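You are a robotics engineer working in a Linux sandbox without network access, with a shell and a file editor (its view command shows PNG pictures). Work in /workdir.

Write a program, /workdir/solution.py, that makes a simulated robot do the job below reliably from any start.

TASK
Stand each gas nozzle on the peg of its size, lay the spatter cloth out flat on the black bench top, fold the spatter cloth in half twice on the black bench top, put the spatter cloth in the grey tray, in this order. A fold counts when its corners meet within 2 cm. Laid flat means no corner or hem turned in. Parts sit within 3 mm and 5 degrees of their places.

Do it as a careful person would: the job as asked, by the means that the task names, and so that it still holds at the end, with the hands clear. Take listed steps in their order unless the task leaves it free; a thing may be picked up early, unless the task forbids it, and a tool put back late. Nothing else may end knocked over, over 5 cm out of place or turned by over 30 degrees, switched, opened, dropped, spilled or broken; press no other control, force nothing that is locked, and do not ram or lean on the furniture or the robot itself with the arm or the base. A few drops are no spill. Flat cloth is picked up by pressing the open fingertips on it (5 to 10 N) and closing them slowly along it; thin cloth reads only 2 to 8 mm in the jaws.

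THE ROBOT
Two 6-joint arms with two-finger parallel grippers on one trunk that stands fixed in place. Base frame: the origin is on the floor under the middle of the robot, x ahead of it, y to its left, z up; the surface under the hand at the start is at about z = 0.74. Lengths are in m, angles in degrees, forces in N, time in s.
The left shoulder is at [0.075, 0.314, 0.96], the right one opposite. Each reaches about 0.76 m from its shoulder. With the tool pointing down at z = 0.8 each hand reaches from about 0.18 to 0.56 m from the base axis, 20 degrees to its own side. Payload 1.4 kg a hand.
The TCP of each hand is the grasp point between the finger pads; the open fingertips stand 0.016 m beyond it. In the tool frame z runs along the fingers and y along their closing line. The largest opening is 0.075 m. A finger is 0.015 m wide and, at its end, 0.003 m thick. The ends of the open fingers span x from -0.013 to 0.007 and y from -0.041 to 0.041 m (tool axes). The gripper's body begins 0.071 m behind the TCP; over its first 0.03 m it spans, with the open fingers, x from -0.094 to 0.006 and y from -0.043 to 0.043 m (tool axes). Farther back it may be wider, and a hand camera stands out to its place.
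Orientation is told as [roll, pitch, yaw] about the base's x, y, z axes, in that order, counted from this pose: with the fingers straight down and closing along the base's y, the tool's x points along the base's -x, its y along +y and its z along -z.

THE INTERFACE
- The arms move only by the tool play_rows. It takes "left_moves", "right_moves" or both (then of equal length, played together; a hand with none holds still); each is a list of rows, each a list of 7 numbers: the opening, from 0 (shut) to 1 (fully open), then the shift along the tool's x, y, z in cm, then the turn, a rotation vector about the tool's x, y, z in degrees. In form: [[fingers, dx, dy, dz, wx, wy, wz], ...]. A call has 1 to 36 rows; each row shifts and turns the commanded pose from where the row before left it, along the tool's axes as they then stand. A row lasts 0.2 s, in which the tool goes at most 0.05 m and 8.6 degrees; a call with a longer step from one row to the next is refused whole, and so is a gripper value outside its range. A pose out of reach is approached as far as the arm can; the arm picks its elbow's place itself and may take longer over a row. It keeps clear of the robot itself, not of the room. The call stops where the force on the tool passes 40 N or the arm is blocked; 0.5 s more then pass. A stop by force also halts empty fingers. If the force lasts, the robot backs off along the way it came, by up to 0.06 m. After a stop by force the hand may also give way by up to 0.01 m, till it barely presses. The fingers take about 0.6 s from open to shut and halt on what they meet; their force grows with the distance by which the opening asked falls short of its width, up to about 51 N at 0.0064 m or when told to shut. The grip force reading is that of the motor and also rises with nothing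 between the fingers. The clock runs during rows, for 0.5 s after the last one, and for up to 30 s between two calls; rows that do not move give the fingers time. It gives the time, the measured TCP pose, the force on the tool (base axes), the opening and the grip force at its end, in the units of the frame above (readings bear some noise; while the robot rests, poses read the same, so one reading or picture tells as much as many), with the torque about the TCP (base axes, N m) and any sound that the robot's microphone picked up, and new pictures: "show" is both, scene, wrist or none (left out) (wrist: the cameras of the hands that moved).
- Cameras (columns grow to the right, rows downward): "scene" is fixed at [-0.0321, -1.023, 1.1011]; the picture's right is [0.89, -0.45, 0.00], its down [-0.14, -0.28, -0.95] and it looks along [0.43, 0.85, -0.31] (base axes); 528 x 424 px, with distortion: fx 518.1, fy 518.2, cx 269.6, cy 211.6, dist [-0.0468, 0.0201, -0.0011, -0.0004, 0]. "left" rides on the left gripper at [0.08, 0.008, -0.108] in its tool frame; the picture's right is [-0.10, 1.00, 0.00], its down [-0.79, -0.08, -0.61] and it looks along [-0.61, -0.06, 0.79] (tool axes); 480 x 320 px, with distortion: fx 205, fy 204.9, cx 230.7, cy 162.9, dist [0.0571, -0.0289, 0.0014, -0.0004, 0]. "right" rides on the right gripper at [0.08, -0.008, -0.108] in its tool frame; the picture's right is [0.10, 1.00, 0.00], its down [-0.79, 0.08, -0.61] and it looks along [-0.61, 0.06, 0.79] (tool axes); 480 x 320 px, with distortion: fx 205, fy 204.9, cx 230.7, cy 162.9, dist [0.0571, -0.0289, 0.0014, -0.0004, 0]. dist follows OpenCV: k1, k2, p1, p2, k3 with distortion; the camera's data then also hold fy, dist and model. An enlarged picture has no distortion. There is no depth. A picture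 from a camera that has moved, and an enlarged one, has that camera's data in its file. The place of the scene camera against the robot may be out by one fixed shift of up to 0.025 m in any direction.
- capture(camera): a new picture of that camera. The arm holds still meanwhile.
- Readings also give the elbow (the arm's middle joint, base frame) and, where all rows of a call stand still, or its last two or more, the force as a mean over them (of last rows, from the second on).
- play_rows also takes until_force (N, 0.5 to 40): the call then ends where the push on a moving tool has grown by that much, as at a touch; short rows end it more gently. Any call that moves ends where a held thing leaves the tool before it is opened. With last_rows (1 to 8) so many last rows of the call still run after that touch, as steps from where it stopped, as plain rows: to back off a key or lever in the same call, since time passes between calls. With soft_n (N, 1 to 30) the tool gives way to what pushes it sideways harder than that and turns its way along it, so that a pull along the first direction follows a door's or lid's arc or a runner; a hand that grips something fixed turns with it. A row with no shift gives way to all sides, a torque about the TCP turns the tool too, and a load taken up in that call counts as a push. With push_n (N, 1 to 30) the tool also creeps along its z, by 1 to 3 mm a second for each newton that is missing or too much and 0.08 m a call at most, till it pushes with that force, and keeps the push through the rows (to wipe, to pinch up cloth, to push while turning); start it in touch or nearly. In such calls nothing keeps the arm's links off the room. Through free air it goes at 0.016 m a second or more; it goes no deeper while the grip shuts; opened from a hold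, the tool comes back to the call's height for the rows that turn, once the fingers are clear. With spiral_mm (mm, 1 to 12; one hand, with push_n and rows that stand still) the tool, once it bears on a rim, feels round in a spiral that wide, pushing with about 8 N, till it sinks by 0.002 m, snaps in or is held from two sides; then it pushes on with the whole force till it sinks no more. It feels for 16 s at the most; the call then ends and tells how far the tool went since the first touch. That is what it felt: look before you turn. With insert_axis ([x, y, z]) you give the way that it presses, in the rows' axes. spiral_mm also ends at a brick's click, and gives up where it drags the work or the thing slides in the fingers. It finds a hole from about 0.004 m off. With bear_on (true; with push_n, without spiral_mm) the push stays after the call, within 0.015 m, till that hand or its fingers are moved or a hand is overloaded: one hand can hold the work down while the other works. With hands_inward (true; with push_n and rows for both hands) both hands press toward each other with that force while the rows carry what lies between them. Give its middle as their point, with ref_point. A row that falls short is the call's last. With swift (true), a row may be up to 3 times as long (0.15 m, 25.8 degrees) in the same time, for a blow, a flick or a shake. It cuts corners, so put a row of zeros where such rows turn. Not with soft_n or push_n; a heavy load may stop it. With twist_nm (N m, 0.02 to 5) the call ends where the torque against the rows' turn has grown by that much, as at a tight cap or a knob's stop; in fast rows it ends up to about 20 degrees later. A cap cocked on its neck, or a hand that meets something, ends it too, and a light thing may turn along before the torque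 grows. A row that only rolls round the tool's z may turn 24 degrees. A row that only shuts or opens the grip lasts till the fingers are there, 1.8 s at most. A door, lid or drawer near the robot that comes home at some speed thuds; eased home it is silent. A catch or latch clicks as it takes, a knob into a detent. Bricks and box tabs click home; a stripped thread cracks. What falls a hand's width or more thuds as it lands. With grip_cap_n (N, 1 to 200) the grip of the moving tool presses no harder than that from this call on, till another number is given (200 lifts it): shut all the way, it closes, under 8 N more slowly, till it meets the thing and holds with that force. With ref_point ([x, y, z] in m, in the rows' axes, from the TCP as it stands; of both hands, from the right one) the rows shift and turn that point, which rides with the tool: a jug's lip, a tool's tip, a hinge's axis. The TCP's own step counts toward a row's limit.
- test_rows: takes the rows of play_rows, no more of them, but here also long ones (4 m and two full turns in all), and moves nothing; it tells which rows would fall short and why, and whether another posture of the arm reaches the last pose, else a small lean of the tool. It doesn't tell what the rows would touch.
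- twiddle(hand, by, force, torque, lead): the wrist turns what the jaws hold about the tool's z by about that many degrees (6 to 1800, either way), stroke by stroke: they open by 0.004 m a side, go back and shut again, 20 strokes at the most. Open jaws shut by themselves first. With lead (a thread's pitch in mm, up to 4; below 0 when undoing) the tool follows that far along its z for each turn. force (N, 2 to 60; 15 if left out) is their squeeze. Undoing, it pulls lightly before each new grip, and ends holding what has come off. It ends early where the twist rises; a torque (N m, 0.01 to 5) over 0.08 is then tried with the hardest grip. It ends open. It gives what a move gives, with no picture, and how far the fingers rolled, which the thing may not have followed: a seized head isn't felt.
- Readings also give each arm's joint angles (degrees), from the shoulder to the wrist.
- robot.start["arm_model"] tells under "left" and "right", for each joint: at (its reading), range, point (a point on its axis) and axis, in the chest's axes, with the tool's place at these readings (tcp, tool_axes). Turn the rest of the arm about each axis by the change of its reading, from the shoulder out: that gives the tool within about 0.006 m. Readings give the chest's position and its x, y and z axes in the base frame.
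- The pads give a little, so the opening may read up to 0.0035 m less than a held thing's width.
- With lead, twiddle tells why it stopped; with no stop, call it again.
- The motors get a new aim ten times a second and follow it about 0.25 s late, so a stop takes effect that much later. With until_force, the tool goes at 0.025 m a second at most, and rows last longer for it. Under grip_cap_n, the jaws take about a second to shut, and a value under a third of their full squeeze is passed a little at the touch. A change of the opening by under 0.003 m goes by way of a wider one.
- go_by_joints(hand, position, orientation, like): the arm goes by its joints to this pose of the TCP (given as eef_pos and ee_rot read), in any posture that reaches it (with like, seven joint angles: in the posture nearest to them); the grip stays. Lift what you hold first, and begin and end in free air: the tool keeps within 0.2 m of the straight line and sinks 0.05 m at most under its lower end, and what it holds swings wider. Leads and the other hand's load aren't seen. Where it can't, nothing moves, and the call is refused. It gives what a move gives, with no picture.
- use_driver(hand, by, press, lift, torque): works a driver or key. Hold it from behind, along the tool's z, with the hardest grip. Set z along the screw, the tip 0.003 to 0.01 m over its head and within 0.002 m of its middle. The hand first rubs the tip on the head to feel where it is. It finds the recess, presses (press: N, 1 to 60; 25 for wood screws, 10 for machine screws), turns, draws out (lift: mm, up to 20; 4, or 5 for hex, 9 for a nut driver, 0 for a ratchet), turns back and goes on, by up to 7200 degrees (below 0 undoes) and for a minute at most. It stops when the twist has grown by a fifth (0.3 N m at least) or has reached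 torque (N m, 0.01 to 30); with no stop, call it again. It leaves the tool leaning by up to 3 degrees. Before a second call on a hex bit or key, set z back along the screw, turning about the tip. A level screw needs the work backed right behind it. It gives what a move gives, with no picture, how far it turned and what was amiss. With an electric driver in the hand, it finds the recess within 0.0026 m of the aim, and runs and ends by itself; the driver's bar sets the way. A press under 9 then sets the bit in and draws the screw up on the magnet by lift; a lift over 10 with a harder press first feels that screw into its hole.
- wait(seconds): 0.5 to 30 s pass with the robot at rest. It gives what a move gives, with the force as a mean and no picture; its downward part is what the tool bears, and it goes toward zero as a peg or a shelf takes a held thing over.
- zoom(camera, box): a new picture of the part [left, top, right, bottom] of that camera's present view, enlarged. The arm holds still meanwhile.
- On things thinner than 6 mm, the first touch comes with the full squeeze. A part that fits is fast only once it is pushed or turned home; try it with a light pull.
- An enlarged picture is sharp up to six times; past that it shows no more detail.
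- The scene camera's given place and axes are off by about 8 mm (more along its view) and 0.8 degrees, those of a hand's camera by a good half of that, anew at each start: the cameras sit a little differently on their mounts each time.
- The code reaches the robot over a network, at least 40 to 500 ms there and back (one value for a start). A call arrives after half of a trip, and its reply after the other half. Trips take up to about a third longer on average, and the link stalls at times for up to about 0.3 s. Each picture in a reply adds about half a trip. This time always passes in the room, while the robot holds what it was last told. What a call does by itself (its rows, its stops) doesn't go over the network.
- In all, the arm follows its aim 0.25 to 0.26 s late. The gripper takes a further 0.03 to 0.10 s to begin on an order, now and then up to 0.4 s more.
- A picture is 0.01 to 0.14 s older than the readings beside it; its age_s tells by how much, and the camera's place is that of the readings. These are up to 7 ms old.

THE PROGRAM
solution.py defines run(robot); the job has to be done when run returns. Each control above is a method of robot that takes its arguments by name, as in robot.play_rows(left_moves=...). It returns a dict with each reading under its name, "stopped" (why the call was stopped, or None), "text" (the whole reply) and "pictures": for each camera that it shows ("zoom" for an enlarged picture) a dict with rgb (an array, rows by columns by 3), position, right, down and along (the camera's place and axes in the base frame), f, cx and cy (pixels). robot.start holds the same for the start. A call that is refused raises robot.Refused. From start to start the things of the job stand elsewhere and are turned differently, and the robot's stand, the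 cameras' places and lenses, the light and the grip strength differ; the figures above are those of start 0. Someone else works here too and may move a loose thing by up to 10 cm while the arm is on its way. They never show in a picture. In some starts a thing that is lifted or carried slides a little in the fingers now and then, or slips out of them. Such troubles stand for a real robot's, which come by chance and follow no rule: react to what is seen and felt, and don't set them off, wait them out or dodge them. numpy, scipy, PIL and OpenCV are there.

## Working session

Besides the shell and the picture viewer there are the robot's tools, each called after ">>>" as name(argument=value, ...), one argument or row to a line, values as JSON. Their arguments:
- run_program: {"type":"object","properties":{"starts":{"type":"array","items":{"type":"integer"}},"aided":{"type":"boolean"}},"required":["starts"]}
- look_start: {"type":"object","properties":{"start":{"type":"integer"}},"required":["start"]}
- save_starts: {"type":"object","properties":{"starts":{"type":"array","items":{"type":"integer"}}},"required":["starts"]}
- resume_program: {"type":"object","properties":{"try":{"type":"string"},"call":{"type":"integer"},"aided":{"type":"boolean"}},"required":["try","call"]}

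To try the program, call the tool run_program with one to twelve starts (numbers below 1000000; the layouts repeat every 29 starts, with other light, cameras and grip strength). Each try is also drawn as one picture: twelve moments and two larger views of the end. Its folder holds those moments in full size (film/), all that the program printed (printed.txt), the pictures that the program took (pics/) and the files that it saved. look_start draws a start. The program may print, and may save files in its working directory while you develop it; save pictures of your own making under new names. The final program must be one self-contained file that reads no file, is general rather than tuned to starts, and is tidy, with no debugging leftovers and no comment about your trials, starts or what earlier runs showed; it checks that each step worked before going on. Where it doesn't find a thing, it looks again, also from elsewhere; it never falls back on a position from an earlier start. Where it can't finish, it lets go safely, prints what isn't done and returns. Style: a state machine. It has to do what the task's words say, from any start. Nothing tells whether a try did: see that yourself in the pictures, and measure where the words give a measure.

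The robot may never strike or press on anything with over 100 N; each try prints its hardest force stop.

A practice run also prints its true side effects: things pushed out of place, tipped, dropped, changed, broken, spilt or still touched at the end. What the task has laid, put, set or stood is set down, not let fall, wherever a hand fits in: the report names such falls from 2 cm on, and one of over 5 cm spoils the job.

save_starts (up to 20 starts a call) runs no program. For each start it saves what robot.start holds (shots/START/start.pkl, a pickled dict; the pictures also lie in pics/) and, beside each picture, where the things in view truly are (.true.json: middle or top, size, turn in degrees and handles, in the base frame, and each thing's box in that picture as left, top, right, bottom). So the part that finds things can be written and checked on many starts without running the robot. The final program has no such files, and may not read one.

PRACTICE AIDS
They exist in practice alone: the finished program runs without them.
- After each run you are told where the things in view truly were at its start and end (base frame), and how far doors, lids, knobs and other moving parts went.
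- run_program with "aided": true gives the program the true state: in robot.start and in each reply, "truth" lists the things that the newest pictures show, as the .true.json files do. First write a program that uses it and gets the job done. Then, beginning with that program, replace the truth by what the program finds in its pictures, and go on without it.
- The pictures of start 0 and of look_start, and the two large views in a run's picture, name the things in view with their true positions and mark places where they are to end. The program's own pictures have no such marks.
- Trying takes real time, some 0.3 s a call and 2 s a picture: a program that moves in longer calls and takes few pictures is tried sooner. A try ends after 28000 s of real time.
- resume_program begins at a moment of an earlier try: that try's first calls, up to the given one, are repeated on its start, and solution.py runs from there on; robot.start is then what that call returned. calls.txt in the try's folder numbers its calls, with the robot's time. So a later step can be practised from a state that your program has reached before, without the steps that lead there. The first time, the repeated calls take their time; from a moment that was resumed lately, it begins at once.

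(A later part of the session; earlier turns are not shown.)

```bash
cd /workdir; ls src; wc -l src/*; cat dev/y40.py
```

```text
10_head.py
20_vision.py
25_cloth.py
30_arm.py
40_hands.py
50_survey.py
60_nozzles.py
70_cloth.py
90_job.py
   124 src/10_head.py
   424 src/20_vision.py
   280 src/25_cloth.py
   399 src/30_arm.py
   159 src/40_hands.py
    73 src/50_survey.py
   386 src/60_nozzles.py
   732 src/70_cloth.py
   191 src/90_job.py
  2768 total
exec(open('/workdir/dev/yj.py').read())
def carry_in(self, corners, kind):
    arm, tray = self.right, self.room.tray
    hands, edge = Hands(arm), self.middle_of(corners[0], corners[1], 1)
    side, extra = 0.0, 0.0
    if kind == 'S':
        pinch, force, side = EdgePinch(0.06, 0.044, 0.004, 0.0012), 11.0, 0.035
        edge.p = corners[1].p - edge.ways[0] * 0.03
    elif kind == 'H':
        pinch, force, side = EdgePinch(0.068, 0.046, 0.004, 0.0012), 11.0, 0.04
        slant = unit(corners[3].p - corners[1].p); extra = heading(-across(slant)) - heading(edge.ways[0])
        edge = Corner(corners[1].p, [-across(slant), slant])
    else:
        pinch, force, side = EdgePinch(0.06, 0.046, 0.004, 0.0012), 9.0, 0.015
        edge.p = corners[1].p - edge.ways[0] * 0.05
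    R = arm.tilted(edge.p, heading(edge.ways[0]))
    tilt = 0
    if kind == 'T' and R[2, 2] < -np.cos(np.radians(25)):
        tilt = 25; R = pointing(heading(edge.ways[0]), 25)
    hands.hover([pinch.goal(edge, R)], 0.075, pinch.opening)
    edge = self.onto_edge(edge, cloth_edges(self.look(arm, [at(edge.p, BENCH)], 0.07), BENCH + 0.008))
    hands.pinch([pinch.goal(edge, R)], pinch.opening, force, pinch.top, [edge.ways[1] * 1.0], pinch.rise)
    say(f'{kind} pinched {g2(K("p"), tray.yaw + 90)}')
    if not pinch.holds(arm):
        hands.let_go(pinch.opening); raise Trouble('no hold')
    start, end = arm.tips()[:2], tray.p + tray.way * 0.075 + across(tray.way) * side
    yaws = heading(edge.ways[0]), tray.yaw + extra
    legs = [[arm.stretched(start + (end - start) * share, height, pointing(np.interp(share, (0, 1), yaws), tilt))]
            for share, height in ((0.0, 0.03), (0.05, 0.1), (0.2, 0.118), (0.8, 0.118), (1.0, 0.05), (1.0, 0.022))]
    self.carry(hands, legs[:1], 0.02); PW.append(f'w{m1(arm.width)}')
    self.carry(hands, legs[1:4], 0.02); self.carry(hands, legs[4:5], 0.02); self.carry(hands, legs[5:], 0.015)
    hands.let_go(0.026, 0.14)
KIND = {66: 'S', 60: 'S', 42: 'S', 63: 'S', 58: 'H', 67: 'H', 46: 'H', 69: 'H', 59: 'T', 61: 'T', 64: 'T', 62: 'S'}
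def go(y):
    ClothWork.put_in_tray = lambda w, c: carry_in(w, c, KIND[y.k])
    J = setup(y, True); y.R.park()
    wrap(ClothWork, 'imbalance', lambda w, r, *a: PW.append(f'i{None if r is None else mm(r)}'))
    flaws = ClothWork.flaws
    if y.k != 62:
        ClothWork.is_flat = lambda w, c: w.passes[-1:] == ['near'] and (len(w.passes) > 2 or not any(flaws(w, c)))
    J.rules[J.spread_out] = (2, J.check_flat); J.rules[J.check_flat] = (8 if y.k == 62 else 6, J.check_flat)
    J.rules[J.fold_first] = (2, J.check_flat); J.rules[J.unfold] = (0, J.check_flat); J.rules[J.wipe] = (2, J.check_quartered)
    J.rules[J.put_in_tray] = (2, J.check_quartered)
    J.run(J.find_tray)
```

```bash
cd /workdir; cat src/90_job.py
```

```text
# ---------------------------------------------------------------- the job

class Job:
    """The state machine. A state does one step or check and gives the next state."""

    STEPS = ('stand the nozzles on their pegs', 'lay the cloth flat', 'fold the cloth once',
             'fold the cloth twice', 'put the cloth in the tray')

    def __init__(self, robot):
        self.link = Link(robot)
        self.left, self.right = Arm(self.link, 'left'), Arm(self.link, 'right')
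        self.troubles = (Trouble, robot.Refused)
        self.nozzles = self.cloth = self.outline = self.corners = self.lie = None
        self.done = 0  # of the steps
        # how often a state may be entered, and the state that follows trouble in it
        self.rules = {
            self.survey: (3, self.survey),
            self.find_nozzles: (12, self.find_nozzles),
            self.move_nozzle: (20, self.find_nozzles),
            self.find_tray: (2, self.find_tray),
            self.check_flat: (15, self.check_flat),
            self.spread_out: (4, self.check_flat),
            self.lay_near_hem: (8, self.check_flat),
            self.lay_far_hem: (5, self.check_flat),
            self.draw_far_hem: (8, self.check_flat),
            self.wipe_corner: (8, self.check_flat),
            self.fold_first: (4, self.check_flat),
            self.check_halved: (12, self.check_halved),
            self.unfold: (2, self.check_flat),
            self.turn_lengthways: (5, self.check_halved),
            self.fold_second: (4, self.check_halved),
            self.wipe: (3, self.check_quartered),
            self.check_quartered: (12, self.check_quartered),
            self.turn_to_tray: (3, self.check_quartered),
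            self.put_in_tray: (4, self.check_quartered),
            self.check_tray: (3, self.check_tray),
        }

    def run(self, state):
        visits = collections.Counter()
        while state is not None and visits[state] < self.rules[state][0]:
            visits[state] += 1
            print(f'{self.link.reading["time_s"]:.0f} s: {state.__name__}')
            try:
                state = state()
            except self.troubles as trouble:
                print(f'  {trouble}')
                self.free_hands()
                state = self.rules[state][1]
        self.free_hands()
        for arm in (self.left, self.right):
            arm.park()
        if self.done < len(self.STEPS):
            print('Not done:', '; '.join(self.STEPS[self.done:]))

    def free_hands(self):
        work = self.cloth or self.nozzles
        if work is not None:
            work.put_down()

    # ---- the nozzles

    def survey(self):
        survey = Survey(self.left, self.right)
        if not survey.make():
            raise Trouble('the peg strip is not seen well enough')
        self.right.park()
        self.nozzles = NozzleWork(self.left, survey.strip, Room(survey.strip))
        return self.find_nozzles

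    def find_nozzles(self):
        self.nozzles.search()
        if len(self.nozzles.seated) == len(SIZES):
            self.done = 1
            return self.find_tray
        if not self.nozzles.loose:
            raise Trouble('a nozzle is not to be seen')
        return self.move_nozzle

    def move_nozzle(self):
        self.nozzles.move_one()
        return self.move_nozzle if self.nozzles.loose else self.find_nozzles

    # ---- the cloth

    def find_tray(self):
        self.left.park()
        self.cloth = ClothWork(self.left, self.right, self.nozzles.room)
        self.cloth.find_tray()
        self.cloth.look_ahead()
        return self.check_flat

    def check_flat(self):
        if len(self.cloth.passes) % 3 == 1:
            self.cloth.find_tray()
        self.outline = self.cloth.overview()
        self.corners, self.done = self.outline.corners(), 1
        if not self.cloth.is_spread(self.outline, self.corners):
            return self.spread_out
        if not self.cloth.is_flat(self.corners):
            if self.cloth.corner_to_wipe(self.corners) is not None:
                return self.wipe_corner
            if self.cloth.far_hem_is_loose(self.corners):
                return self.draw_far_hem
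            return self.lay_far_hem if self.cloth.far_hem_is_due(self.corners) else self.lay_near_hem
        self.done = 2
        return self.fold_first

    def spread_out(self):
        self.cloth.spread_out(self.outline)
        return self.check_flat

    def lay_near_hem(self):
        self.cloth.lay_near_hem(self.corners)
        return self.check_flat

    def lay_far_hem(self):
        self.cloth.lay_far_hem(self.corners)
        return self.check_flat

    def draw_far_hem(self):
        self.cloth.draw_far_hem(self.corners)
        return self.check_flat

    def wipe_corner(self):
        self.cloth.wipe_corner(self.corners, self.cloth.corner_to_wipe(self.corners))
        return self.check_flat

    def fold_first(self):
        self.lie = None
        self.cloth.fold_first(self.corners)
        return self.check_halved

    def check_halved(self):
        self.outline = self.cloth.overview(self.lie)
        yaw = self.outline.lengthways(-45)
        self.corners = self.outline.corners(yaw)
        self.lie = middle_and_yaw(self.corners)
        if not (self.cloth.is_halved(self.corners) or self.done == 3 and self.cloth.is_still_halved(self.outline)):
            return self.unfold
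        self.done = 3
        return self.turn_lengthways if yaw < -45 else self.fold_second

    def unfold(self):
        self.cloth.spread_out(self.outline, across(direction(middle_and_yaw(self.corners)[1])))
        return self.check_flat

    def turn_lengthways(self):
        self.lie = self.cloth.turn_lengthways(self.corners)
        return self.check_halved

    def fold_second(self):
        self.lie = self.cloth.fold_second(self.corners)
        return self.wipe

    def look_at_packet(self):
        outline = self.cloth.packet(self.lie)
        self.corners = outline.corners(outline.lengthways(35) if self.done == 4 else self.lie[1])
        self.lie = middle_and_yaw(self.corners)

    def wipe(self):
        self.look_at_packet()
        self.cloth.wipe(self.corners)
        return self.check_quartered

    def check_quartered(self):
        self.look_at_packet()
        if self.done < 4 and not self.cloth.is_quartered(self.corners, 1.5):
            return self.wipe
        self.done = 4
        self.cloth.find_tray()
        return self.put_in_tray if self.cloth.faces_tray(self.corners) else self.turn_to_tray

    def turn_to_tray(self):
        self.lie = self.cloth.turn_to_tray(self.corners)
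        return self.check_quartered

    def put_in_tray(self):
        self.cloth.put_in_tray(self.corners)
        return self.check_tray

    def check_tray(self):
        if self.cloth.is_in_tray():
            self.done = 5


def run(robot):
    job = Job(robot)
    job.run(job.survey)
```

```bash
cd /workdir; cat src/70_cloth.py | sed -n 1,400p
```

```text
# ---------------------------------------------------------------- working the cloth

class Pinch:
    """How a corner is taken: the jaws' opening and where they are set against its hems."""

    def __init__(self, along, inward, top=0.0015, within=0.05, force=8.0):
        self.opening, self.force = 0.045, force
        self.along, self.inward, self.top, self.within = along, inward, top, within

    def goal(self, arm, corner):
        """Both fingertips on the cloth, closing along the first hem."""
        place = corner.inside(self.along, self.inward)
        return place, arm.tilted(place, wrapped(heading(corner.ways[0]) + 90, 180))

    def find(self, view, guess):
        return guess.on_outline(cloth_edges(view, BENCH + self.top), self.within)

    def make_out(self, views, guess):
        """The corner where no view shows it clearly."""
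        raise Trouble('a corner of the cloth is not where it was')

    def holds(self, arm):
        return arm.width > 0.0009


class FlapPinch(Pinch):
    """For a corner that lies on top of other cloth."""

    def find(self, view, guess):
        corner, clearness = guess.on_cloth(view)
        return corner if clearness > 0.2 else None

    def make_out(self, views, guess):
        corner, clearness = max((guess.on_cloth(view, 0.035) for view in views), key=lambda found: found[1])
        return corner if clearness > 0.04 else super().make_out(views, guess)


class HemPinch(Pinch):
    """For a corner that may be rolled in."""

    def find(self, view, guess):
        return super().find(view, guess) or guess


class BlindPinch(Pinch):
    """For a place that is no true corner."""

    def find(self, view, guess):
        return guess


class EdgePinch:
    """One fingertip stands on the layers; the other pushes their edge toward it from the bench."""

    def __init__(self, opening, bite, rise, least):
        self.opening, self.bite, self.rise, self.least = opening, bite, rise, least
        self.top = max(0.002, rise / 2)

    def goal(self, edge, R):
        inward = edge.ways[1]
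        slope = self.rise / self.opening * np.sign(R[:2, 1] @ inward)
        return edge.inside(0, self.bite - self.opening / 2), turn(rolling_axis(R) * slope) @ R

    def holds(self, arm):
        return arm.width > self.least


class Hold:
    """A long hem in both hands: their distance and how much sooner each lands."""

    def __init__(self, span, leads=(0.0, 0.0)):
        self.span, self.leads = span, leads


class ClothWork:
    """Lays the cloth flat, folds it and puts it in the tray."""

    HEM, FREE_CORNER = Pinch(0.033, 0.013), HemPinch(0.033, 0.013, within=0.06)
    NEAR_HEM, FAR_HEM = HemPinch(0.033, 0.013), HemPinch(0.033, 0.04)
    FLAPS = [FlapPinch(0.031, inward, top=0.003, force=force)
             for inward, force in ((0.0125, 4.5), (0.01, 3.5), (0.0125, 3.5))]
    TOP_HEM = HemPinch(0.033, 0.02, top=0.003, force=4.5)
    TIP = BlindPinch(0.035, 0.0)
    END = EdgePinch(0.055, 0.044, 0.0025, 0.0009)

    def __init__(self, left, right, room):
        self.left, self.right, self.room = left, right, room
        self.arms = (left, right)
        self.hands = Hands(left, right)
        self.near = max(0.24, room.strip.point(-PLATE[0] / 2)[0] + 0.003)
        self.middle = room.strip.p[1] - 0.275
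        self.passes = []  # which hems have been laid so far
        self.depth = SHORT  # how far the bench is free ahead of the near hem's place
        self.wiped = []  # the corners so treated since the last pass
        self.drawn = False  # whether the far hem has been drawn out since the last pass
        self.lifts = 0  # for the first fold
        self.seek_flaps = True
        self.leads = {left: 0.005, right: 0.005}  # of the pinch for the first fold past a side's middle

    # ---- looking

    def other(self, arm):
        return self.left if arm is self.right else self.right

    def look(self, arm, around=None, margin=0.0):
        view = arm.look(around, margin)
        view.hide(self.room.strip.space())
        for body in self.other(arm).bodies():
            view.hide(body)
        return view

    def find_tray(self):
        for x, y, yaw in ((0.08, -0.28, -80), (0.0, -0.42, 0), (0.1, -0.1, -80), (0.15, -0.5, -20)):
            view = self.right.look_from([self.near + x, self.middle + y, 1.01], yaw, 0.0)
            self.room.add(view)
            tray = Tray(view)
            if tray.found:
                self.room.tray = tray
                return
        raise Trouble('the tray is not to be seen')

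    def look_ahead(self):
        """Maps the back of the bench from the side, where the fingers do not hide it."""
        self.right.park()
        self.left.reach_out([self.near + 0.17, max(self.middle - 0.1, -0.08), 0.99], -85, 0.0)
        self.room.add(self.look(self.left))

    def outline_from(self, arm, lie, size, z=BENCH + 0.002):
        """The outline of cloth of about this size and lie, from as many places as it takes to see it whole."""
        self.other(arm).park()
        views, places = [], round_the_corners(rectangle(*lie, *size), 0.025) if lie else None
        for attempt in range(4):
            if places is None:
                arm.reach_out([self.near + 0.05 * attempt, max(self.middle + 0.04, -0.06), 0.99],
                              -20 * attempt, 0.0)
            else:
                arm.travel(*arm.vantage(places, self.near + 0.28), grip=0.0)
            views.append(self.look(arm))
            self.room.add(views[-1])
            outline = Outline(views[-1:], z)
            if outline.found and outline.whole:
                return outline
            outline = Outline(views, z)
            if outline.found and outline.whole and attempt:
                break
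            if outline.found:
                places = round_the_corners(outline.polygon(), 0.02 + 0.015 * attempt)
        if not outline.found:
            raise Trouble('the cloth is not to be seen')
        return outline

    def overview(self, lie=None):
        """The outline of the open or once folded cloth."""
        return self.outline_from(self.left, lie, (LONG, SHORT / 2))

    def find_corner(self, arm, guess, pinch):
        """The corner as seen from where the hand is, else from the sides."""
        views = []
        for yaw in (None, -70 * arm.side, 0, 70 * arm.side):
            if yaw is None and not clear_of_stand(arm.camera(), guess.p - [0.02, 0]):
                continue
            if yaw is not None:
                place = [max(guess.p[0], 0.27), guess.p[1] + 0.02 * np.sign(yaw)]
                pose = arm.eased(*tips_at(place, 0.11, pointing(yaw)))
                if views and not arm.reaches(*pose):
                    continue
                arm.travel(*pose, height=0.86)
            views.append(self.look(arm, [at(guess.p, BENCH)], pinch.within + 0.04))
            corner = pinch.find(views[-1], guess)
            if corner is not None:
                return corner
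        return pinch.make_out(views, guess)

    # ---- taking hold

    def clear_of_things(self, arm, corner, pinch):
        """The corner, moved along its hem till the fingers there stay off the tray and the strip."""
        clearance, body = self.room.clearances(), gripper_points(pinch.opening)

        def room(moved):
            try:
                place, R = pinch.goal(arm, moved)
            except Trouble:
                return -np.inf
            points = body @ R.T + tips_at(place, 0.0, R)[0]
            return min(clearance(points[points[:, 2] < BENCH + TRAY_HEIGHT + 0.005]).min(), 0.01)

        options = [Corner(corner.inside(shift, 0), corner.ways) for shift in np.arange(0, 0.085, 0.01)]
        return max(options, key=room)

    def take(self, corners, pinch):
        """Pinches the cloth at a corner for each arm named; gives the corners as they were taken."""
        corners, taken = dict(corners), {}
        todo = list(corners)
        for attempt in range(3):
            hands = Hands(*todo)
            hands.hover([pinch.goal(arm, corners[arm]) for arm in todo], 0.075, pinch.opening)
            for arm in todo:
                corners[arm] = self.find_corner(arm, corners[arm], pinch)
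                taken[arm] = self.clear_of_things(arm, corners[arm], pinch)
            hands.pinch([pinch.goal(arm, taken[arm]) for arm in todo], pinch.opening,
                        pinch.force + 1.5 * attempt, pinch.top)
            todo = [arm for arm in todo if not pinch.holds(arm)]
            if not todo:
                return taken
            Hands(*todo).let_go(pinch.opening, 0.04)
        raise Trouble('the fingers get no hold on the cloth')

    def carry(self, hands, legs, step=0.025):
        hands.go(legs, 0.0, step)
        if min(arm.width for arm in hands.arms) < 0.0004:
            raise Trouble('the cloth has slipped out')

    def put_down(self):
        """Lays whatever cloth the hands hold on the bench and takes them off it."""
        clearance = self.room.clearances()
        holding = [arm for arm in self.arms if arm.grip == 0 and arm.width > 0.0004]
        if holding:
            tips = [arm.tips() for arm in holding]
            back = np.clip(min(tip[0] for tip in tips) - self.near, 0, tips[0][2] - BENCH)
            places = [tip[:2] - [back, 0] for tip in tips]
            Hands(*holding).follow([[
                tips_at(place, 0.012 if clearance([place])[0] > 0.03 else 0.045, arm.pose()[1])
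                for arm, place in zip(holding, places)]], 0.0, 0.015)
            Hands(*holding).let_go()
        for arm in self.arms:
            if arm.tips()[2] < BENCH + 0.06:
                Hands(arm).rise(0.08, arm.grip)

    def abreast(self, places, height, axes):
        """Poses with the fingertips over two places, both tilted as far as reach asks."""
        for tilt in (*range(0, 91, 5), *range(-5, -31, -5)):
            forward = turn([0, -np.radians(tilt), 0])
            poses = [tips_at(place, height, forward @ R) for place, R in zip(places, axes)]
            if all(arm.reaches(*pose) for arm, pose in zip(self.arms, poses)):
                return poses
        raise Trouble('the hands do not reach far enough')

    # ---- laying flat

    def choose_place(self):
        """Picks the place for the flat cloth that leaves the most room round it."""
        clearance = self.room.clearances()

        def worth(y):
            sides = round_trip(rectangle((self.near + SHORT / 2 - 0.015, y), 0, SHORT - 0.03, LONG))
            rooms = np.minimum(clearance(sides), 0.04)
            return rooms[sides[:, 0] < self.near + 0.28].min() + 0.3 * rooms.min() - 0.05 * abs(y)

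        self.middle = max(self.room.strip.p[1] - np.arange(0.24, 0.34, 0.004), key=worth)
        clearance = self.room.clearances(low_things=False)
        hem = np.array([self.near, self.middle]) + np.linspace([0, -LONG / 2], [0, LONG / 2], 30)
        self.depth = max([depth for depth in np.arange(0.3, 0.351, 0.005)
                          if clearance(hem + [depth, 0]).min() > 0.02], default=0.3)

    def take_flap(self, arm, flap, other, free):
        """Pinches the flap, and tugs at it while the other hand watches that the free corner stays."""
        outward = unit(free.p - flap.p)
        other.reach_out([max(free.p[0], 0.26), free.p[1] + 0.07 * other.side, 0.9], 0, 0.6)

        def extent():
            return (cloth_edges(self.look(other)) @ outward).max(initial=-1.0)

        for pinch in self.FLAPS:
            flap = self.take({arm: flap}, pinch)[arm]
            place, R, before = arm.tips()[:2], arm.pose()[1], extent()
            self.carry(Hands(arm), [[tips_at(place, 0.03, R)], [tips_at(place - outward * 0.03, 0.05, R)]], 0.015)
            if before - extent() < 0.012:
                return
            self.carry(Hands(arm), [[tips_at(place, height, R)] for height in (0.03, 0.012)], 0.015)
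            Hands(arm).let_go(pinch.opening, 0.06)
        raise Trouble('the flap does not come up by itself')

    def take_turned_hem(self, free, flap):
        """Takes the free corner and the flap that the other end of its long hem forms."""
        first, second = self.arms if flap.p[1] > free.p[1] else self.arms[::-1]
        self.take_flap(first, Corner(flap.p, flap.ways[::-1]), second, free)
        R = first.pose()[1]
        aside = first.stretched(free.inside(0.32, 0.08), 0.12, pointing(heading(rolling_axis(R)) / 2))
        self.carry(Hands(first), [[aside]], 0.02)
        taken = self.take({second: free}, self.FREE_CORNER)[second]
        Hands(second).rise(0.1, 0.0)
        short = max(0.0, (taken.p - free.p) @ free.ways[0] - 0.005)
        return Hold(0.36 - short, [self.TURNED * (arm is first) for arm in self.arms])

    def take_hem(self, ends, pinch):
        self.take(zip(self.arms, ends), pinch)
        span = min(0.372, length(self.left.tips() - self.right.tips()) + 0.005)
        return Hold(span)

    def widest_tips(self, outline):
        """Two tips of the outline, far apart and in reach, each with its way inward."""
        pairs = [sorted(pair, key=lambda end: -end.p[1]) for pair in outline.vertex_pairs(0.13, LONG)]
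        if not pairs:
            raise Trouble('the cloth lies in a heap')
        ends = max(pairs, key=lambda pair: pair[0].p[1] - pair[1].p[1] - 0.3 * max(end.p[0] for end in pair))
        return [Corner(end.p, [unit(outline.hull.mean(0) - end.p), end.ways[1]]) for end in ends]

    TURNED = 0.055  # the lead of a hand that holds its corner turned over
    # ways of a held hem in stages: ahead of the near hem's place, height, and backward tilt
    DRAPE = [[(0.04, 0.1, 0)], [(0.12, 0.2, 0), (0.22, 0.34, 0), (0.35, 0.34, 0), (0.35, 0.31, 0)],
             [(0.26, 0.265, 0), (0.17, 0.2, 20), (0.09, 0.115, 25), (-0.005, 0.035, 8)], [(0.013, 0.009, 0)]]
    NEAR_LIFT = [[(0.04, 0.11, 0)], [(-0.005, 0.035, 0)], [(0.013, 0.009, 0)]]
    FAR_LIFT = [[(0.33, 0.08, 0)], [(0.305, 0.049, 0)], [(0.285, 0.009, 0)]]

    def held_out(self, path, hold):
        """Legs that hold a long hem out across the cloth's place; the tilt lines the pinch up with the cloth."""
        legs = []
        for ahead, height, back in path:
            x = self.near + ahead * (self.depth / SHORT if height < 0.1 else 1.0)
            places = [(x + lead * (height < 0.2), self.middle + arm.side * hold.span / 2)
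                      for arm, lead in zip(self.arms, hold.leads)]
            legs.append(self.abreast(places, height, [pointing(0, 0 if lead else -back) for lead in hold.leads]))
        return legs

    def lay(self, way, hold):
        """Takes the held hem along its way, no wider than the cloth allows; gives where it lets go.

        The hands land moving inward, so that the corners beyond the fingers trail outward.
        """
        self.wiped, self.drawn = [], False
        self.hands.follow(self.held_out(way[0], hold), 0.0)
        allowed = length(self.left.tips() - self.right.tips())
        if allowed < hold.span - 0.02:
            hold.span = allowed - 0.01
        for stage in way[1:-1]:
            self.carry(self.hands, self.held_out(stage, hold), 0.023)
        hold.span -= 0.02
        self.carry(self.hands, self.held_out(way[-1], hold), 0.01)
        places = [arm.tips()[:2] for arm in self.arms]
        self.hands.let_go(0.045, 0.07)
        return places

    def smooth(self, places, out, beyond=(0.0, 0.0), draws=(0.012, 0.012)):
        """Presses on both corners of a hem, which lie so far beyond the places, and draws them out and apart."""
        corners = []
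        for arm, place in zip(self.arms, places):
            guess = Corner(place + np.multiply(beyond, [out, arm.side]),
                           [np.array([0.0, -arm.side]), np.array([-out, 0.0])])
            corners.append(self.find_corner(arm, guess, self.NEAR_HEM))
        starts = [corner.inside(0.013, 0.016) for corner in corners]
        pull = np.clip((LONG - length(corners[0].p - corners[1].p)) / 2, 0, 0.04) + 0.01
        ends = [start + unit(starts[0] - starts[1]) * pull * arm.side + [out * draw, 0]
                for arm, start, draw in zip(self.arms, starts, draws)]
        axes = [arm.tilted(end, 0) if out > 0 else pointing(0, least_tilt(end, 0))
                for arm, end in zip(self.arms, ends)]
        self.hands.slide([[(start + (end - start) * share, R) for start, end, R in zip(starts, ends, axes)]
                          for share in (0.0, 0.5, 1.0)], 0.0015, 3.0)

    def spread_out(self, outline, open_side=None):
        """Hangs the cloth by a long hem and lays it down toward the robot.

        Of a folded cloth, the hem on its open side is taken; else a hem that faces the robot.
        """
        self.choose_place()
        self.passes.append('spread')
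        facing = np.array([-1.0, 0.0]) if open_side is None else open_side
        hems = [(flaw, ends) for flaw, ends in outline.whole_hems() if ends[0].ways[1] @ facing < 0.5]
        turned = outline.turned_hem()
        if hems:
            hold = self.take_hem(min(hems, key=lambda hem: hem[0])[1], self.HEM if open_side is None else self.TOP_HEM)
        elif turned and self.seek_flaps:
            self.seek_flaps = False
            hold = self.take_turned_hem(*turned)
        else:
            self.seek_flaps = True
            hold = self.take_hem(self.widest_tips(outline), self.TIP)
        self.seek_flaps = True
        self.lay(self.DRAPE, hold)

    def lay_near_hem(self, corners):
        """Lifts the near hem, so that it falls open and draws the cloth taut, and smooths it."""
        settled = min(corner.p[0] for corner in corners[2:]) > self.near + 0.29
        way = self.NEAR_LIFT if settled or self.passes[-1:] == ['far'] else self.DRAPE
        self.passes.append('near')
        self.choose_place()
        self.smooth(self.lay(way, self.take_hem(corners[:2], self.NEAR_HEM)), -1, (0.02, 0.025))

    def lay_far_hem(self, corners):
        """Lifts the far hem a little, so that what is tucked under falls out, and smooths it."""
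        self.passes.append('far')
        self.smooth(self.lay(self.FAR_LIFT, self.take_hem(corners[:1:-1], self.FAR_HEM)), 1, (0.065, 0.025))

    def draw_far_hem(self, corners):
        """Smooths the far hem where it lies."""
        self.drawn = True
        places = [corner.p for corner in corners[:1:-1]]
        self.hands.hover([(place - [0.03, 0.03 * arm.side], arm.tilted(place, 0))
                          for arm, place in zip(self.arms, places)], 0.075, self.HEM.opening)
        lacks = np.clip(SHORT - side_lengths(corners)[[3, 1]], 0, 0.03)
        room = self.near + self.depth + 0.01 - np.array(places)[:, 0]
        self.smooth(places, 1, draws=np.clip(lacks + 0.006, 0, np.maximum(room, 0.0)))

    def wipe_corner(self, corners, k):
        """Holds the cloth down near its middle and strokes it out toward one corner."""
        self.wiped.append(k)
        arm, places = self.arms[k in (1, 2)], flat_places(corners)
        other, middle = self.other(arm), places.mean(0)
```

```bash
cd /workdir; cat src/70_cloth.py | sed -n 400,732p; cat src/*.py | awk 'length>110 {print FILENAME": "NR": "length}' | head -20
```

```text
        other, middle = self.other(arm), places.mean(0)
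        slant = unit(places[k] - middle)
        path = middle + np.linspace(0.13, 0.28, 6)[:, None] * slant
        free = (self.room.clearances()(path) > 0.012) & (path[:, 0] > self.near - 0.02)
        path = path[:max(2, free.sum())]
        R = arm.tilted(path[-1], 0)
        self.stroke(arm, [(place, R) for place in path],
                    (middle - slant * 0.07, pointing(-90 * other.side, 28)), 0.0015, 1)

    def stroke(self, arm, path, pin, top, count):
        """Strokes along a path of (place, axes) while the other hand holds the cloth down at the pin."""
        holder = Hands(self.other(arm))
        self.hands.hover([path[0] if each is arm else pin for each in self.arms], 0.06, 0.0)
        holder.set_down([pin], top + 0.001, 12.0)
        for _ in range(count):
            Hands(arm).slide([[goal] for goal in path], top, 2.0)
        holder.lift_off(12.0)

    @staticmethod
    def is_spread(outline, corners):
        """Whether the cloth lies open and square to the robot, whatever its hems do."""
        lacks = [LONG, SHORT] * 2 - side_lengths(corners)
        return (-0.04 < lacks.min() and lacks.max() < 0.15 and outline.area > 0.75 * LONG * SHORT
                and abs(middle_and_yaw(corners)[1]) < 30)

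    def flaws(self, corners):
        """Whether the near hem, the far hem and the short sides show a turned-in part or a ridge."""
        slack = 0.002 * np.clip(len(self.passes) - 2, 0, 6)
        excess = side_lengths(corners) - [LONG, SHORT] * 2
        wrong = (excess < np.array([-0.011, -0.007] * 2) - slack) | (excess > 0.026 + slack)
        blunt = [corner.blunt > 0.014 + slack for corner in corners]
        return wrong[0] or any(blunt[:2]), wrong[2] or any(blunt[2:]), wrong[1] or wrong[3]

    def is_flat(self, corners):
        return self.passes[-1:] == ['near'] and not any(self.flaws(corners))

    def corner_to_wipe(self, corners):
        """The number of a corner that falls well short of its place, or None."""
        gaps = np.linalg.norm(flat_places(corners) - [corner.p for corner in corners], axis=1)
        due = [k for k in range(4) if gaps[k] > 0.045 and k not in self.wiped]
        pleated = side_lengths(corners)[1::2].max() < SHORT - 0.025
        return max(due, key=gaps.item) if due and not pleated and self.passes[-1:] != ['far'] else None

    def far_hem_is_loose(self, corners):
        """Whether the near hem lies well and the far corners lie open, but not far enough out."""
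        near, far, sides = self.flaws(corners)
        return (self.passes[-1:] == ['near'] and not self.drawn and not near and (far or sides)
                and max(corner.blunt for corner in corners[2:]) < 0.03)

    def far_hem_is_due(self, corners):
        near, far, _ = self.flaws(corners)
        return self.passes[-2:] == ['near'] * 2 or (self.passes[-1:] == ['near'] and (far or not near))

    # ---- the first fold

    RIDGE = 0.045  # the jaws' opening for a pinch in the middle of a side
    LAYING = [(0.12, 0.99), (0.32, 0.88), (0.56, 0.65), (0.8, 0.28), (1.0, 0.0)]

    @staticmethod
    def middle_of(first, second, side):
        """The middle of the edge between two corners; the cloth lies on this side of it."""
        way = unit(second.p - first.p)
        return Corner((first.p + second.p) / 2, [way, across(way) * side])

    @staticmethod
    def onto_edge(edge, edges):
        along, inward = ((edges - edge.p) @ np.array(edge.ways).T).T
        inward = inward[(np.abs(along) < 0.015) & (np.abs(inward) < 0.05)]
        if len(inward) == 0:
            raise Trouble('an edge of the cloth is not where it was')
        return Corner(edge.inside(0, np.median(inward)), edge.ways)

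    def measure_sides(self, corners):
        """The two corners and the middle of each hand's side, as that hand sees them."""
        sides = {self.left: (corners[0], corners[3]), self.right: (corners[1], corners[2])}
        middles = [self.middle_of(*ends, -arm.side) for arm, ends in sides.items()]
        self.hands.hover([(edge.inside(0, 0.02), arm.tilted(edge.p, heading(edge.ways[1])))
                          for arm, edge in zip(self.arms, middles)], 0.078, self.RIDGE)
        for k, (arm, ends) in enumerate(sides.items()):
            edges = cloth_edges(self.look(arm), BENCH + 0.0015)
            sides[arm] = [end.on_outline(edges, 0.05, (0.012, 0.07)) or end for end in ends]
            middles[k] = self.onto_edge(self.middle_of(*sides[arm], -arm.side), edges)
        return sides, middles

    def imbalance(self, arm, ends):
        """How much longer the near half of the held side is than the far half, or None."""
        edges, tips = cloth_edges(self.look(arm), BENCH + 0.0015), arm.tips()[:2]
        guesses = [Corner(end.p + unit(tips - end.p) * self.RIDGE, end.ways) for end in ends]
        near, far = (guess.on_outline(edges, 0.05, (0.008, 0.05)) for guess in guesses)
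        if near is None or far is None or max(near.blunt, far.blunt) > 0.008:
            return None
        return length(near.p - tips) - length(far.p - tips)

    def take_middles(self, corners):
        """Pinches up a ridge at the middle of each short side; gives the places."""
        sides, middles = self.measure_sides(corners)
        places = [edge.inside(self.leads[arm], 0.02) for arm, edge in zip(self.arms, middles)]
        goals = {arm: (place, arm.tilted(place, heading(edge.ways[1])))
                 for arm, place, edge in zip(self.arms, places, middles)}
        todo = list(self.arms)
        for attempt in range(3):
            Hands(*todo).hover([goals[arm] for arm in todo], 0.06, self.RIDGE)
            Hands(*todo).pinch([goals[arm] for arm in todo], self.RIDGE, 9.0 + attempt, 0.0015)
            todo = [arm for arm in todo if not self.HEM.holds(arm)]
            if not todo:
                break
            Hands(*todo).let_go(self.RIDGE, 0.04)
        self.carry(self.hands, [[tips_at(place, 0.06, R) for place, R in goals.values()]], 0.015)
        imbalances = [self.imbalance(arm, sides[arm]) or 0.0 for arm in self.arms]
        self.lifts += 1
        if np.abs(np.subtract(imbalances, 0.003)).max() > 0.009 + 0.002 * self.lifts ** 1.5:
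            for arm, imbalance in zip(self.arms, imbalances):
                self.leads[arm] -= 0.18 * imbalance
            raise Trouble('the cloth is not held at its middle')
        return places

    def fold_first(self, corners):
        """Lifts the cloth by the middles of its short sides and lays it down toward the robot.

        The hands come down along an arc, so that both halves trail behind the crease.
        """
        self.passes = ['spread']
        places = self.take_middles(corners)
        end = np.array([max(0.28, self.near), self.middle])
        span = length(self.left.tips()[:2] - self.right.tips()[:2]) + 0.004
        hang = (SHORT - self.RIDGE) / 2 + 0.002
        axes = [pointing(heading(places[1] - places[0]) + half) for half in (0, 180)]
        self.carry(self.hands, [self.abreast(places, height, axes) for height in (0.09, hang + 0.05)], 0.02)

        def leg(share, height):
            tilt = turn([0, -np.radians(25 * max(share, 0)), 0])
            return self.abreast([end + [(hang + 0.09) * (1 - share), arm.side * span / 2]
                                 for arm in self.arms], height,
                                [tilt @ pointing(-90 * arm.side) for arm in self.arms])

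        run_up = min(0.12, (self.near - 0.225) * 2.5)
        self.carry(self.hands, [leg(-run_up, hang + 0.05), leg(0.0, hang + 0.03)], 0.02)
        self.carry(self.hands, [leg(share, 0.012 + (hang - 0.012) * rise)
                                for share, rise in self.LAYING], 0.015)
        self.hands.let_go(0.025)

    @staticmethod
    def is_halved(corners):
        """Whether the outline, seen along the crease, is that of the cloth with its corners met."""
        near, crease, far, hems = side_lengths(corners) - [SHORT / 2, LONG] * 2
        return (max(abs(near), abs(far)) < 0.026 and abs(near + far) < 0.038 and abs(crease) < 0.035
                and -0.03 < hems < 0.045 and max(corner.blunt for corner in corners) < 0.04)

    @staticmethod
    def is_still_halved(outline):
        size = np.sort(cv2.minAreaRect(outline.hull.astype(np.float32))[1])
        return abs(size[0] - SHORT / 2 - 0.02) < 0.05 and abs(size[1] - LONG) < 0.08

    # ---- turning on the bench

    def slide_round(self, start, ends, size, fingers, top):
        """Slides the folded cloth from a (middle, yaw) to the best of the (cost, middle, yaw)."""
        clearance = self.room.clearances()

        def room(middle, yaw):
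            sides = round_trip(rectangle(middle, yaw, *size))
            return min(clearance(sides).min(), sides[:, 0].min() - self.near + 0.04, 0.02)

        _, *end = max(ends, key=lambda option: room(*option[1:]) - option[0])
        offsets = np.mgrid[-4:5, -4:9].reshape(2, -1).T * 0.01
        legs = []
        for share in np.linspace(0, 1, 7):
            middle, yaw = (first + (last - first) * share for first, last in zip(start, end))
            if 0 < share < 1:
                middle = middle + max(offsets, key=lambda o: room(middle + o, yaw) - 0.3 * length(o))
            goals = [fingers(arm, middle, yaw, share) for arm in self.arms]
            legs.append([(place, arm.stretched(place, 0.0, R)[1])
                         for arm, (place, R) in zip(self.arms, goals)])
        self.hands.slide(legs, top)
        return end

    def turn_lengthways(self, corners):
        """Turns the once folded cloth till its long side points ahead."""
        def fingers(arm, middle, yaw, share):
            place = middle - direction(yaw) * 0.125 * arm.side
            return place, arm.leaning(at(place, 0), pointing(yaw + 45 - 45 * arm.side), 20 * share)

        self.look_ahead()
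        ends = []
        for y, yaw in itertools.product(self.middle + np.arange(-0.2, 0.15, 0.01), range(-35, 1, 5)):
            box = rectangle((0.0, y), yaw, LONG, SHORT / 2)
            if box[0, 1] < self.room.strip.p[1] - 0.17:
                x = self.near - 0.015 - box[:, 0].min()
                ends.append((1e-4 * abs(yaw + 10) + 0.05 * abs(y), np.array([x, y]), yaw))
        return self.slide_round(middle_and_yaw(corners), ends, (LONG, SHORT / 2), fingers, 0.003)

    def turn_to_tray(self, corners):
        """Turns the twice folded cloth till its last crease faces the tray."""
        def fingers(arm, middle, yaw, share):
            return middle + direction(yaw + slant) * 0.085 * arm.side, pointing(np.clip(yaw - 50, -50, 55))

        tray, start = self.room.tray, middle_and_yaw(corners)
        slant = np.clip(30 - start[1], 40, 54)  # of the line between the hands against the long sides
        ends = [(4e-4 * abs(off) + 0.1 * (far - 0.3) + 0.1 * abs(aside),
                 tray.p + direction(tray.yaw + 90 + off) * far + [aside, 0], tray.yaw + 90 + off)
                for off in range(-20, 21, 5) for far in (0.3, 0.32) for aside in (-0.03, 0, 0.03)]
        return self.slide_round(start, ends, (LONG / 2, SHORT / 2), fingers, 0.005)

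    # ---- the second fold

    INSET = 0.022  # of the fingers from the long sides
    DRAW = 0.9
    OVER = np.array([-0.001, 0.003])  # how far past the far corner the near one is laid: ahead, to the left

    def facing(self, places, height, way):
        """Poses of both hands that face each other and close along the way."""
        return [tips_at(place, height, pointing(heading(way) - 90 * arm.side, 28))
                for arm, place in zip(self.arms, places)]

    def take_end(self, corners, way, pinch):
        """Pinches all layers at the near end; gives the corners as they lay."""
        ends = list(corners[:2])
        axes = [R for _, R in self.facing([end.p for end in ends], 0.0, way)]

        def goals():
            return [pinch.goal(Corner(end.p - across(way) * arm.side * self.INSET, [across(way), way]), R)
                    for arm, end, R in zip(self.arms, ends, axes)]

        self.hands.hover(goals(), 0.06, pinch.opening)
        for k, arm in enumerate(self.arms):
            edges = cloth_edges(self.look(arm, [at(ends[k].p, BENCH)], 0.07), BENCH + pinch.top * 1.5)
            ends[k] = ends[k].on_outline(edges, 0.05) or ends[k]
        self.hands.pinch(goals(), pinch.opening, 9.0, pinch.top, [way * self.DRAW] * 2, pinch.rise)
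        return ends

    def find_far_end(self, guesses, within):
        """The far corners, each as its own hand sees it, else as the other hand does."""
        edges = [cloth_edges(self.look(arm)) for arm in self.arms]
        return [guess.on_outline(edges[k], within, (0.01, 0.06))
                or guess.on_outline(edges[1 - k], within, (0.01, 0.06))
                for k, guess in enumerate(guesses)]

    def fold_second(self, corners):
        """Carries the near end over onto the far end, which the lift first draws into reach."""
        way = unit(corners[0].ways[1] + corners[1].ways[1])
        ends = self.take_end(corners, way, self.END)
        tips = np.array([arm.tips()[:2] for arm in self.arms])
        holds = np.array([[(end.p - place) @ way, (place - ends[0].p) @ across(way)]
                          for place, end in zip(tips, ends)]) + self.OVER
        base = tips - way * max(0.0, tips[:, 0].min() - 0.265) / way[0]
        self.carry(self.hands, [self.facing(tips, 0.05, way)], 0.015)
        self.carry(self.hands, [self.facing(base + way * ahead, height, way) for ahead, height in
                                ((0.0, 0.1), (0.0, 0.25), (0.01, 0.17), (0.06, 0.12))], 0.02)
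        far = [Corner(place + way * 0.24 + across(way) * arm.side * 0.025,
                      [-across(way) * arm.side, -way]) for arm, place in zip(self.arms, base)]
        for within, path in ((0.1, ((0.08, 0.08), (0.035, 0.045))), (0.03, ((0.012, 0.022), (0.0, 0.018)))):
            found = self.find_far_end(far, within)
            if found[0] is None and within > 0.05:
                raise Trouble('the far end of the cloth is not to be seen')
            far[0] = found[0] or far[0]
            if None not in found and abs(length(found[0].p - found[1].p) - SHORT / 2) < 0.03:
                way = -across(unit(found[0].p - found[1].p))
            far[1] = Corner(far[0].p - across(way) * SHORT / 2, far[1].ways)
            goals = far[0].p + holds @ np.array([way, across(way)])
            self.carry(self.hands, [self.facing(goals - way * short, height, way) for short, height in path],
                       0.015)
        self.hands.follow([self.facing(goals, 0.016, way)], 0.0, 0.01)
        self.shed(goals, way)
        return far[0].p - way * LONG / 4 - across(way) * SHORT / 4, heading(way)

    def shed(self, places, way):
        """Opens the jaws and draws them forward off the end, which lays it out."""
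        self.hands.play(self.hands.grips([0.1, 0.2, 0.3, 0.3]))
        self.hands.go([self.facing(places + way * ahead, up, way)
                       for ahead, up in ((0.025, 0.016), (0.05, 0.02), (0.07, 0.05), (0.05, 0.11))], 0.3, 0.01)

    def wipe(self, corners):
        """Holds the cloth down where its creases meet and strokes the layers out to their corners."""
        hub, way = corners[1].p, unit(corners[3].p - corners[0].p + corners[2].p - corners[1].p)
        slant, far = unit(corners[3].p - hub), length(corners[3].p - hub)
        axes = [R for _, R in self.facing([hub, hub], 0.0, direction(min(heading(way), 0)))]
        path = [(place, self.left.stretched(place, 0.0, axes[0])[1])
                for place in hub + np.linspace(0.17, far + 0.005, 5)[:, None] * slant]
        self.stroke(self.left, path, (hub + slant * 0.055, axes[1]), 0.005, 3)

    # ---- into the tray

    CREASE = EdgePinch(0.074, 0.058, 0.004, 0.0012)

    def packet(self, lie):
        """The outline of the twice folded cloth."""
        return self.outline_from(self.right, lie, (LONG / 2, SHORT / 2), BENCH + 0.005)

    @staticmethod
    def is_quartered(corners, slack=1.0):
        lengths = side_lengths(corners) - [SHORT / 2 + 0.005, LONG / 2 + 0.008] * 2
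        return np.abs(lengths).max() < 0.025 * slack

    def faces_tray(self, corners):
        middle, yaw = middle_and_yaw(corners)
        tray = self.room.tray
        return abs(yaw - 90 - tray.yaw) < 32 and abs((middle - tray.p) @ across(tray.way)) < 0.08

    def is_in_tray(self):
        """Whether the whole outline of the cloth is seen inside the tray's rim."""
        tray = self.room.tray
        self.right.reach_out(at(tray.p - [0.08, 0], 0.98), 0, 0.0)
        outline = Outline([self.look(self.right)], BENCH + 0.015)
        if not outline.found:
            raise Trouble('the cloth is not to be seen')
        extent = np.abs((outline.hull - tray.p) @ np.array([tray.way, across(tray.way)]).T).max()
        return extent < TRAY_SIDE / 2 + 0.012

    def put_in_tray(self, corners):
        """Draws the folded cloth by the middle of its last crease low over the tray's rim."""
        arm, tray, pinch = self.right, self.room.tray, self.CREASE
        hands, edge = Hands(arm), self.middle_of(corners[0], corners[1], 1)
        edge.p = edge.inside(0.022, 0)
        if self.room.clearances()([edge.inside(0, -0.02)])[0] < 0.015:
            raise Trouble('the folded cloth lies too near the tray')
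        R = arm.tilted(edge.p, heading(edge.ways[0]))
        hands.hover([pinch.goal(edge, R)], 0.075, pinch.opening)
        edges = cloth_edges(self.look(arm, [at(edge.p, BENCH)], 0.07), BENCH + 0.008)
        edge = self.onto_edge(edge, edges)
        hands.pinch([pinch.goal(edge, R)], pinch.opening, 13.0, pinch.top, [edge.ways[1] * 1.15], pinch.rise)
        if not pinch.holds(arm):
            hands.let_go(pinch.opening)
            raise Trouble('the fingers get no hold on the folded cloth')
        start, end = arm.tips()[:2], tray.p + tray.way * 0.075
        yaws = heading(edge.ways[0]), tray.yaw
        legs = [[arm.stretched(start + (end - start) * share, height,
                               pointing(np.interp(share, (0, 1), yaws)))]
                for share, height in ((0.0, 0.03), (0.05, 0.1), (0.2, 0.118), (0.8, 0.118), (1.0, 0.05),
                                      (1.0, 0.022))]
        self.carry(hands, legs[:1], 0.02)
        self.carry(hands, legs[1:5], 0.02)
        self.carry(hands, legs[5:], 0.015)
        hands.let_go(0.026, 0.14)
-: 501: 111
-: 1090: 114
-: 1543: 111
-: 1550: 114
-: 1769: 112
-: 1976: 111
-: 2114: 114
-: 2154: 113
-: 2160: 113
-: 2182: 113
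-: 2208: 119
-: 2514: 111
-: 2718: 115
```

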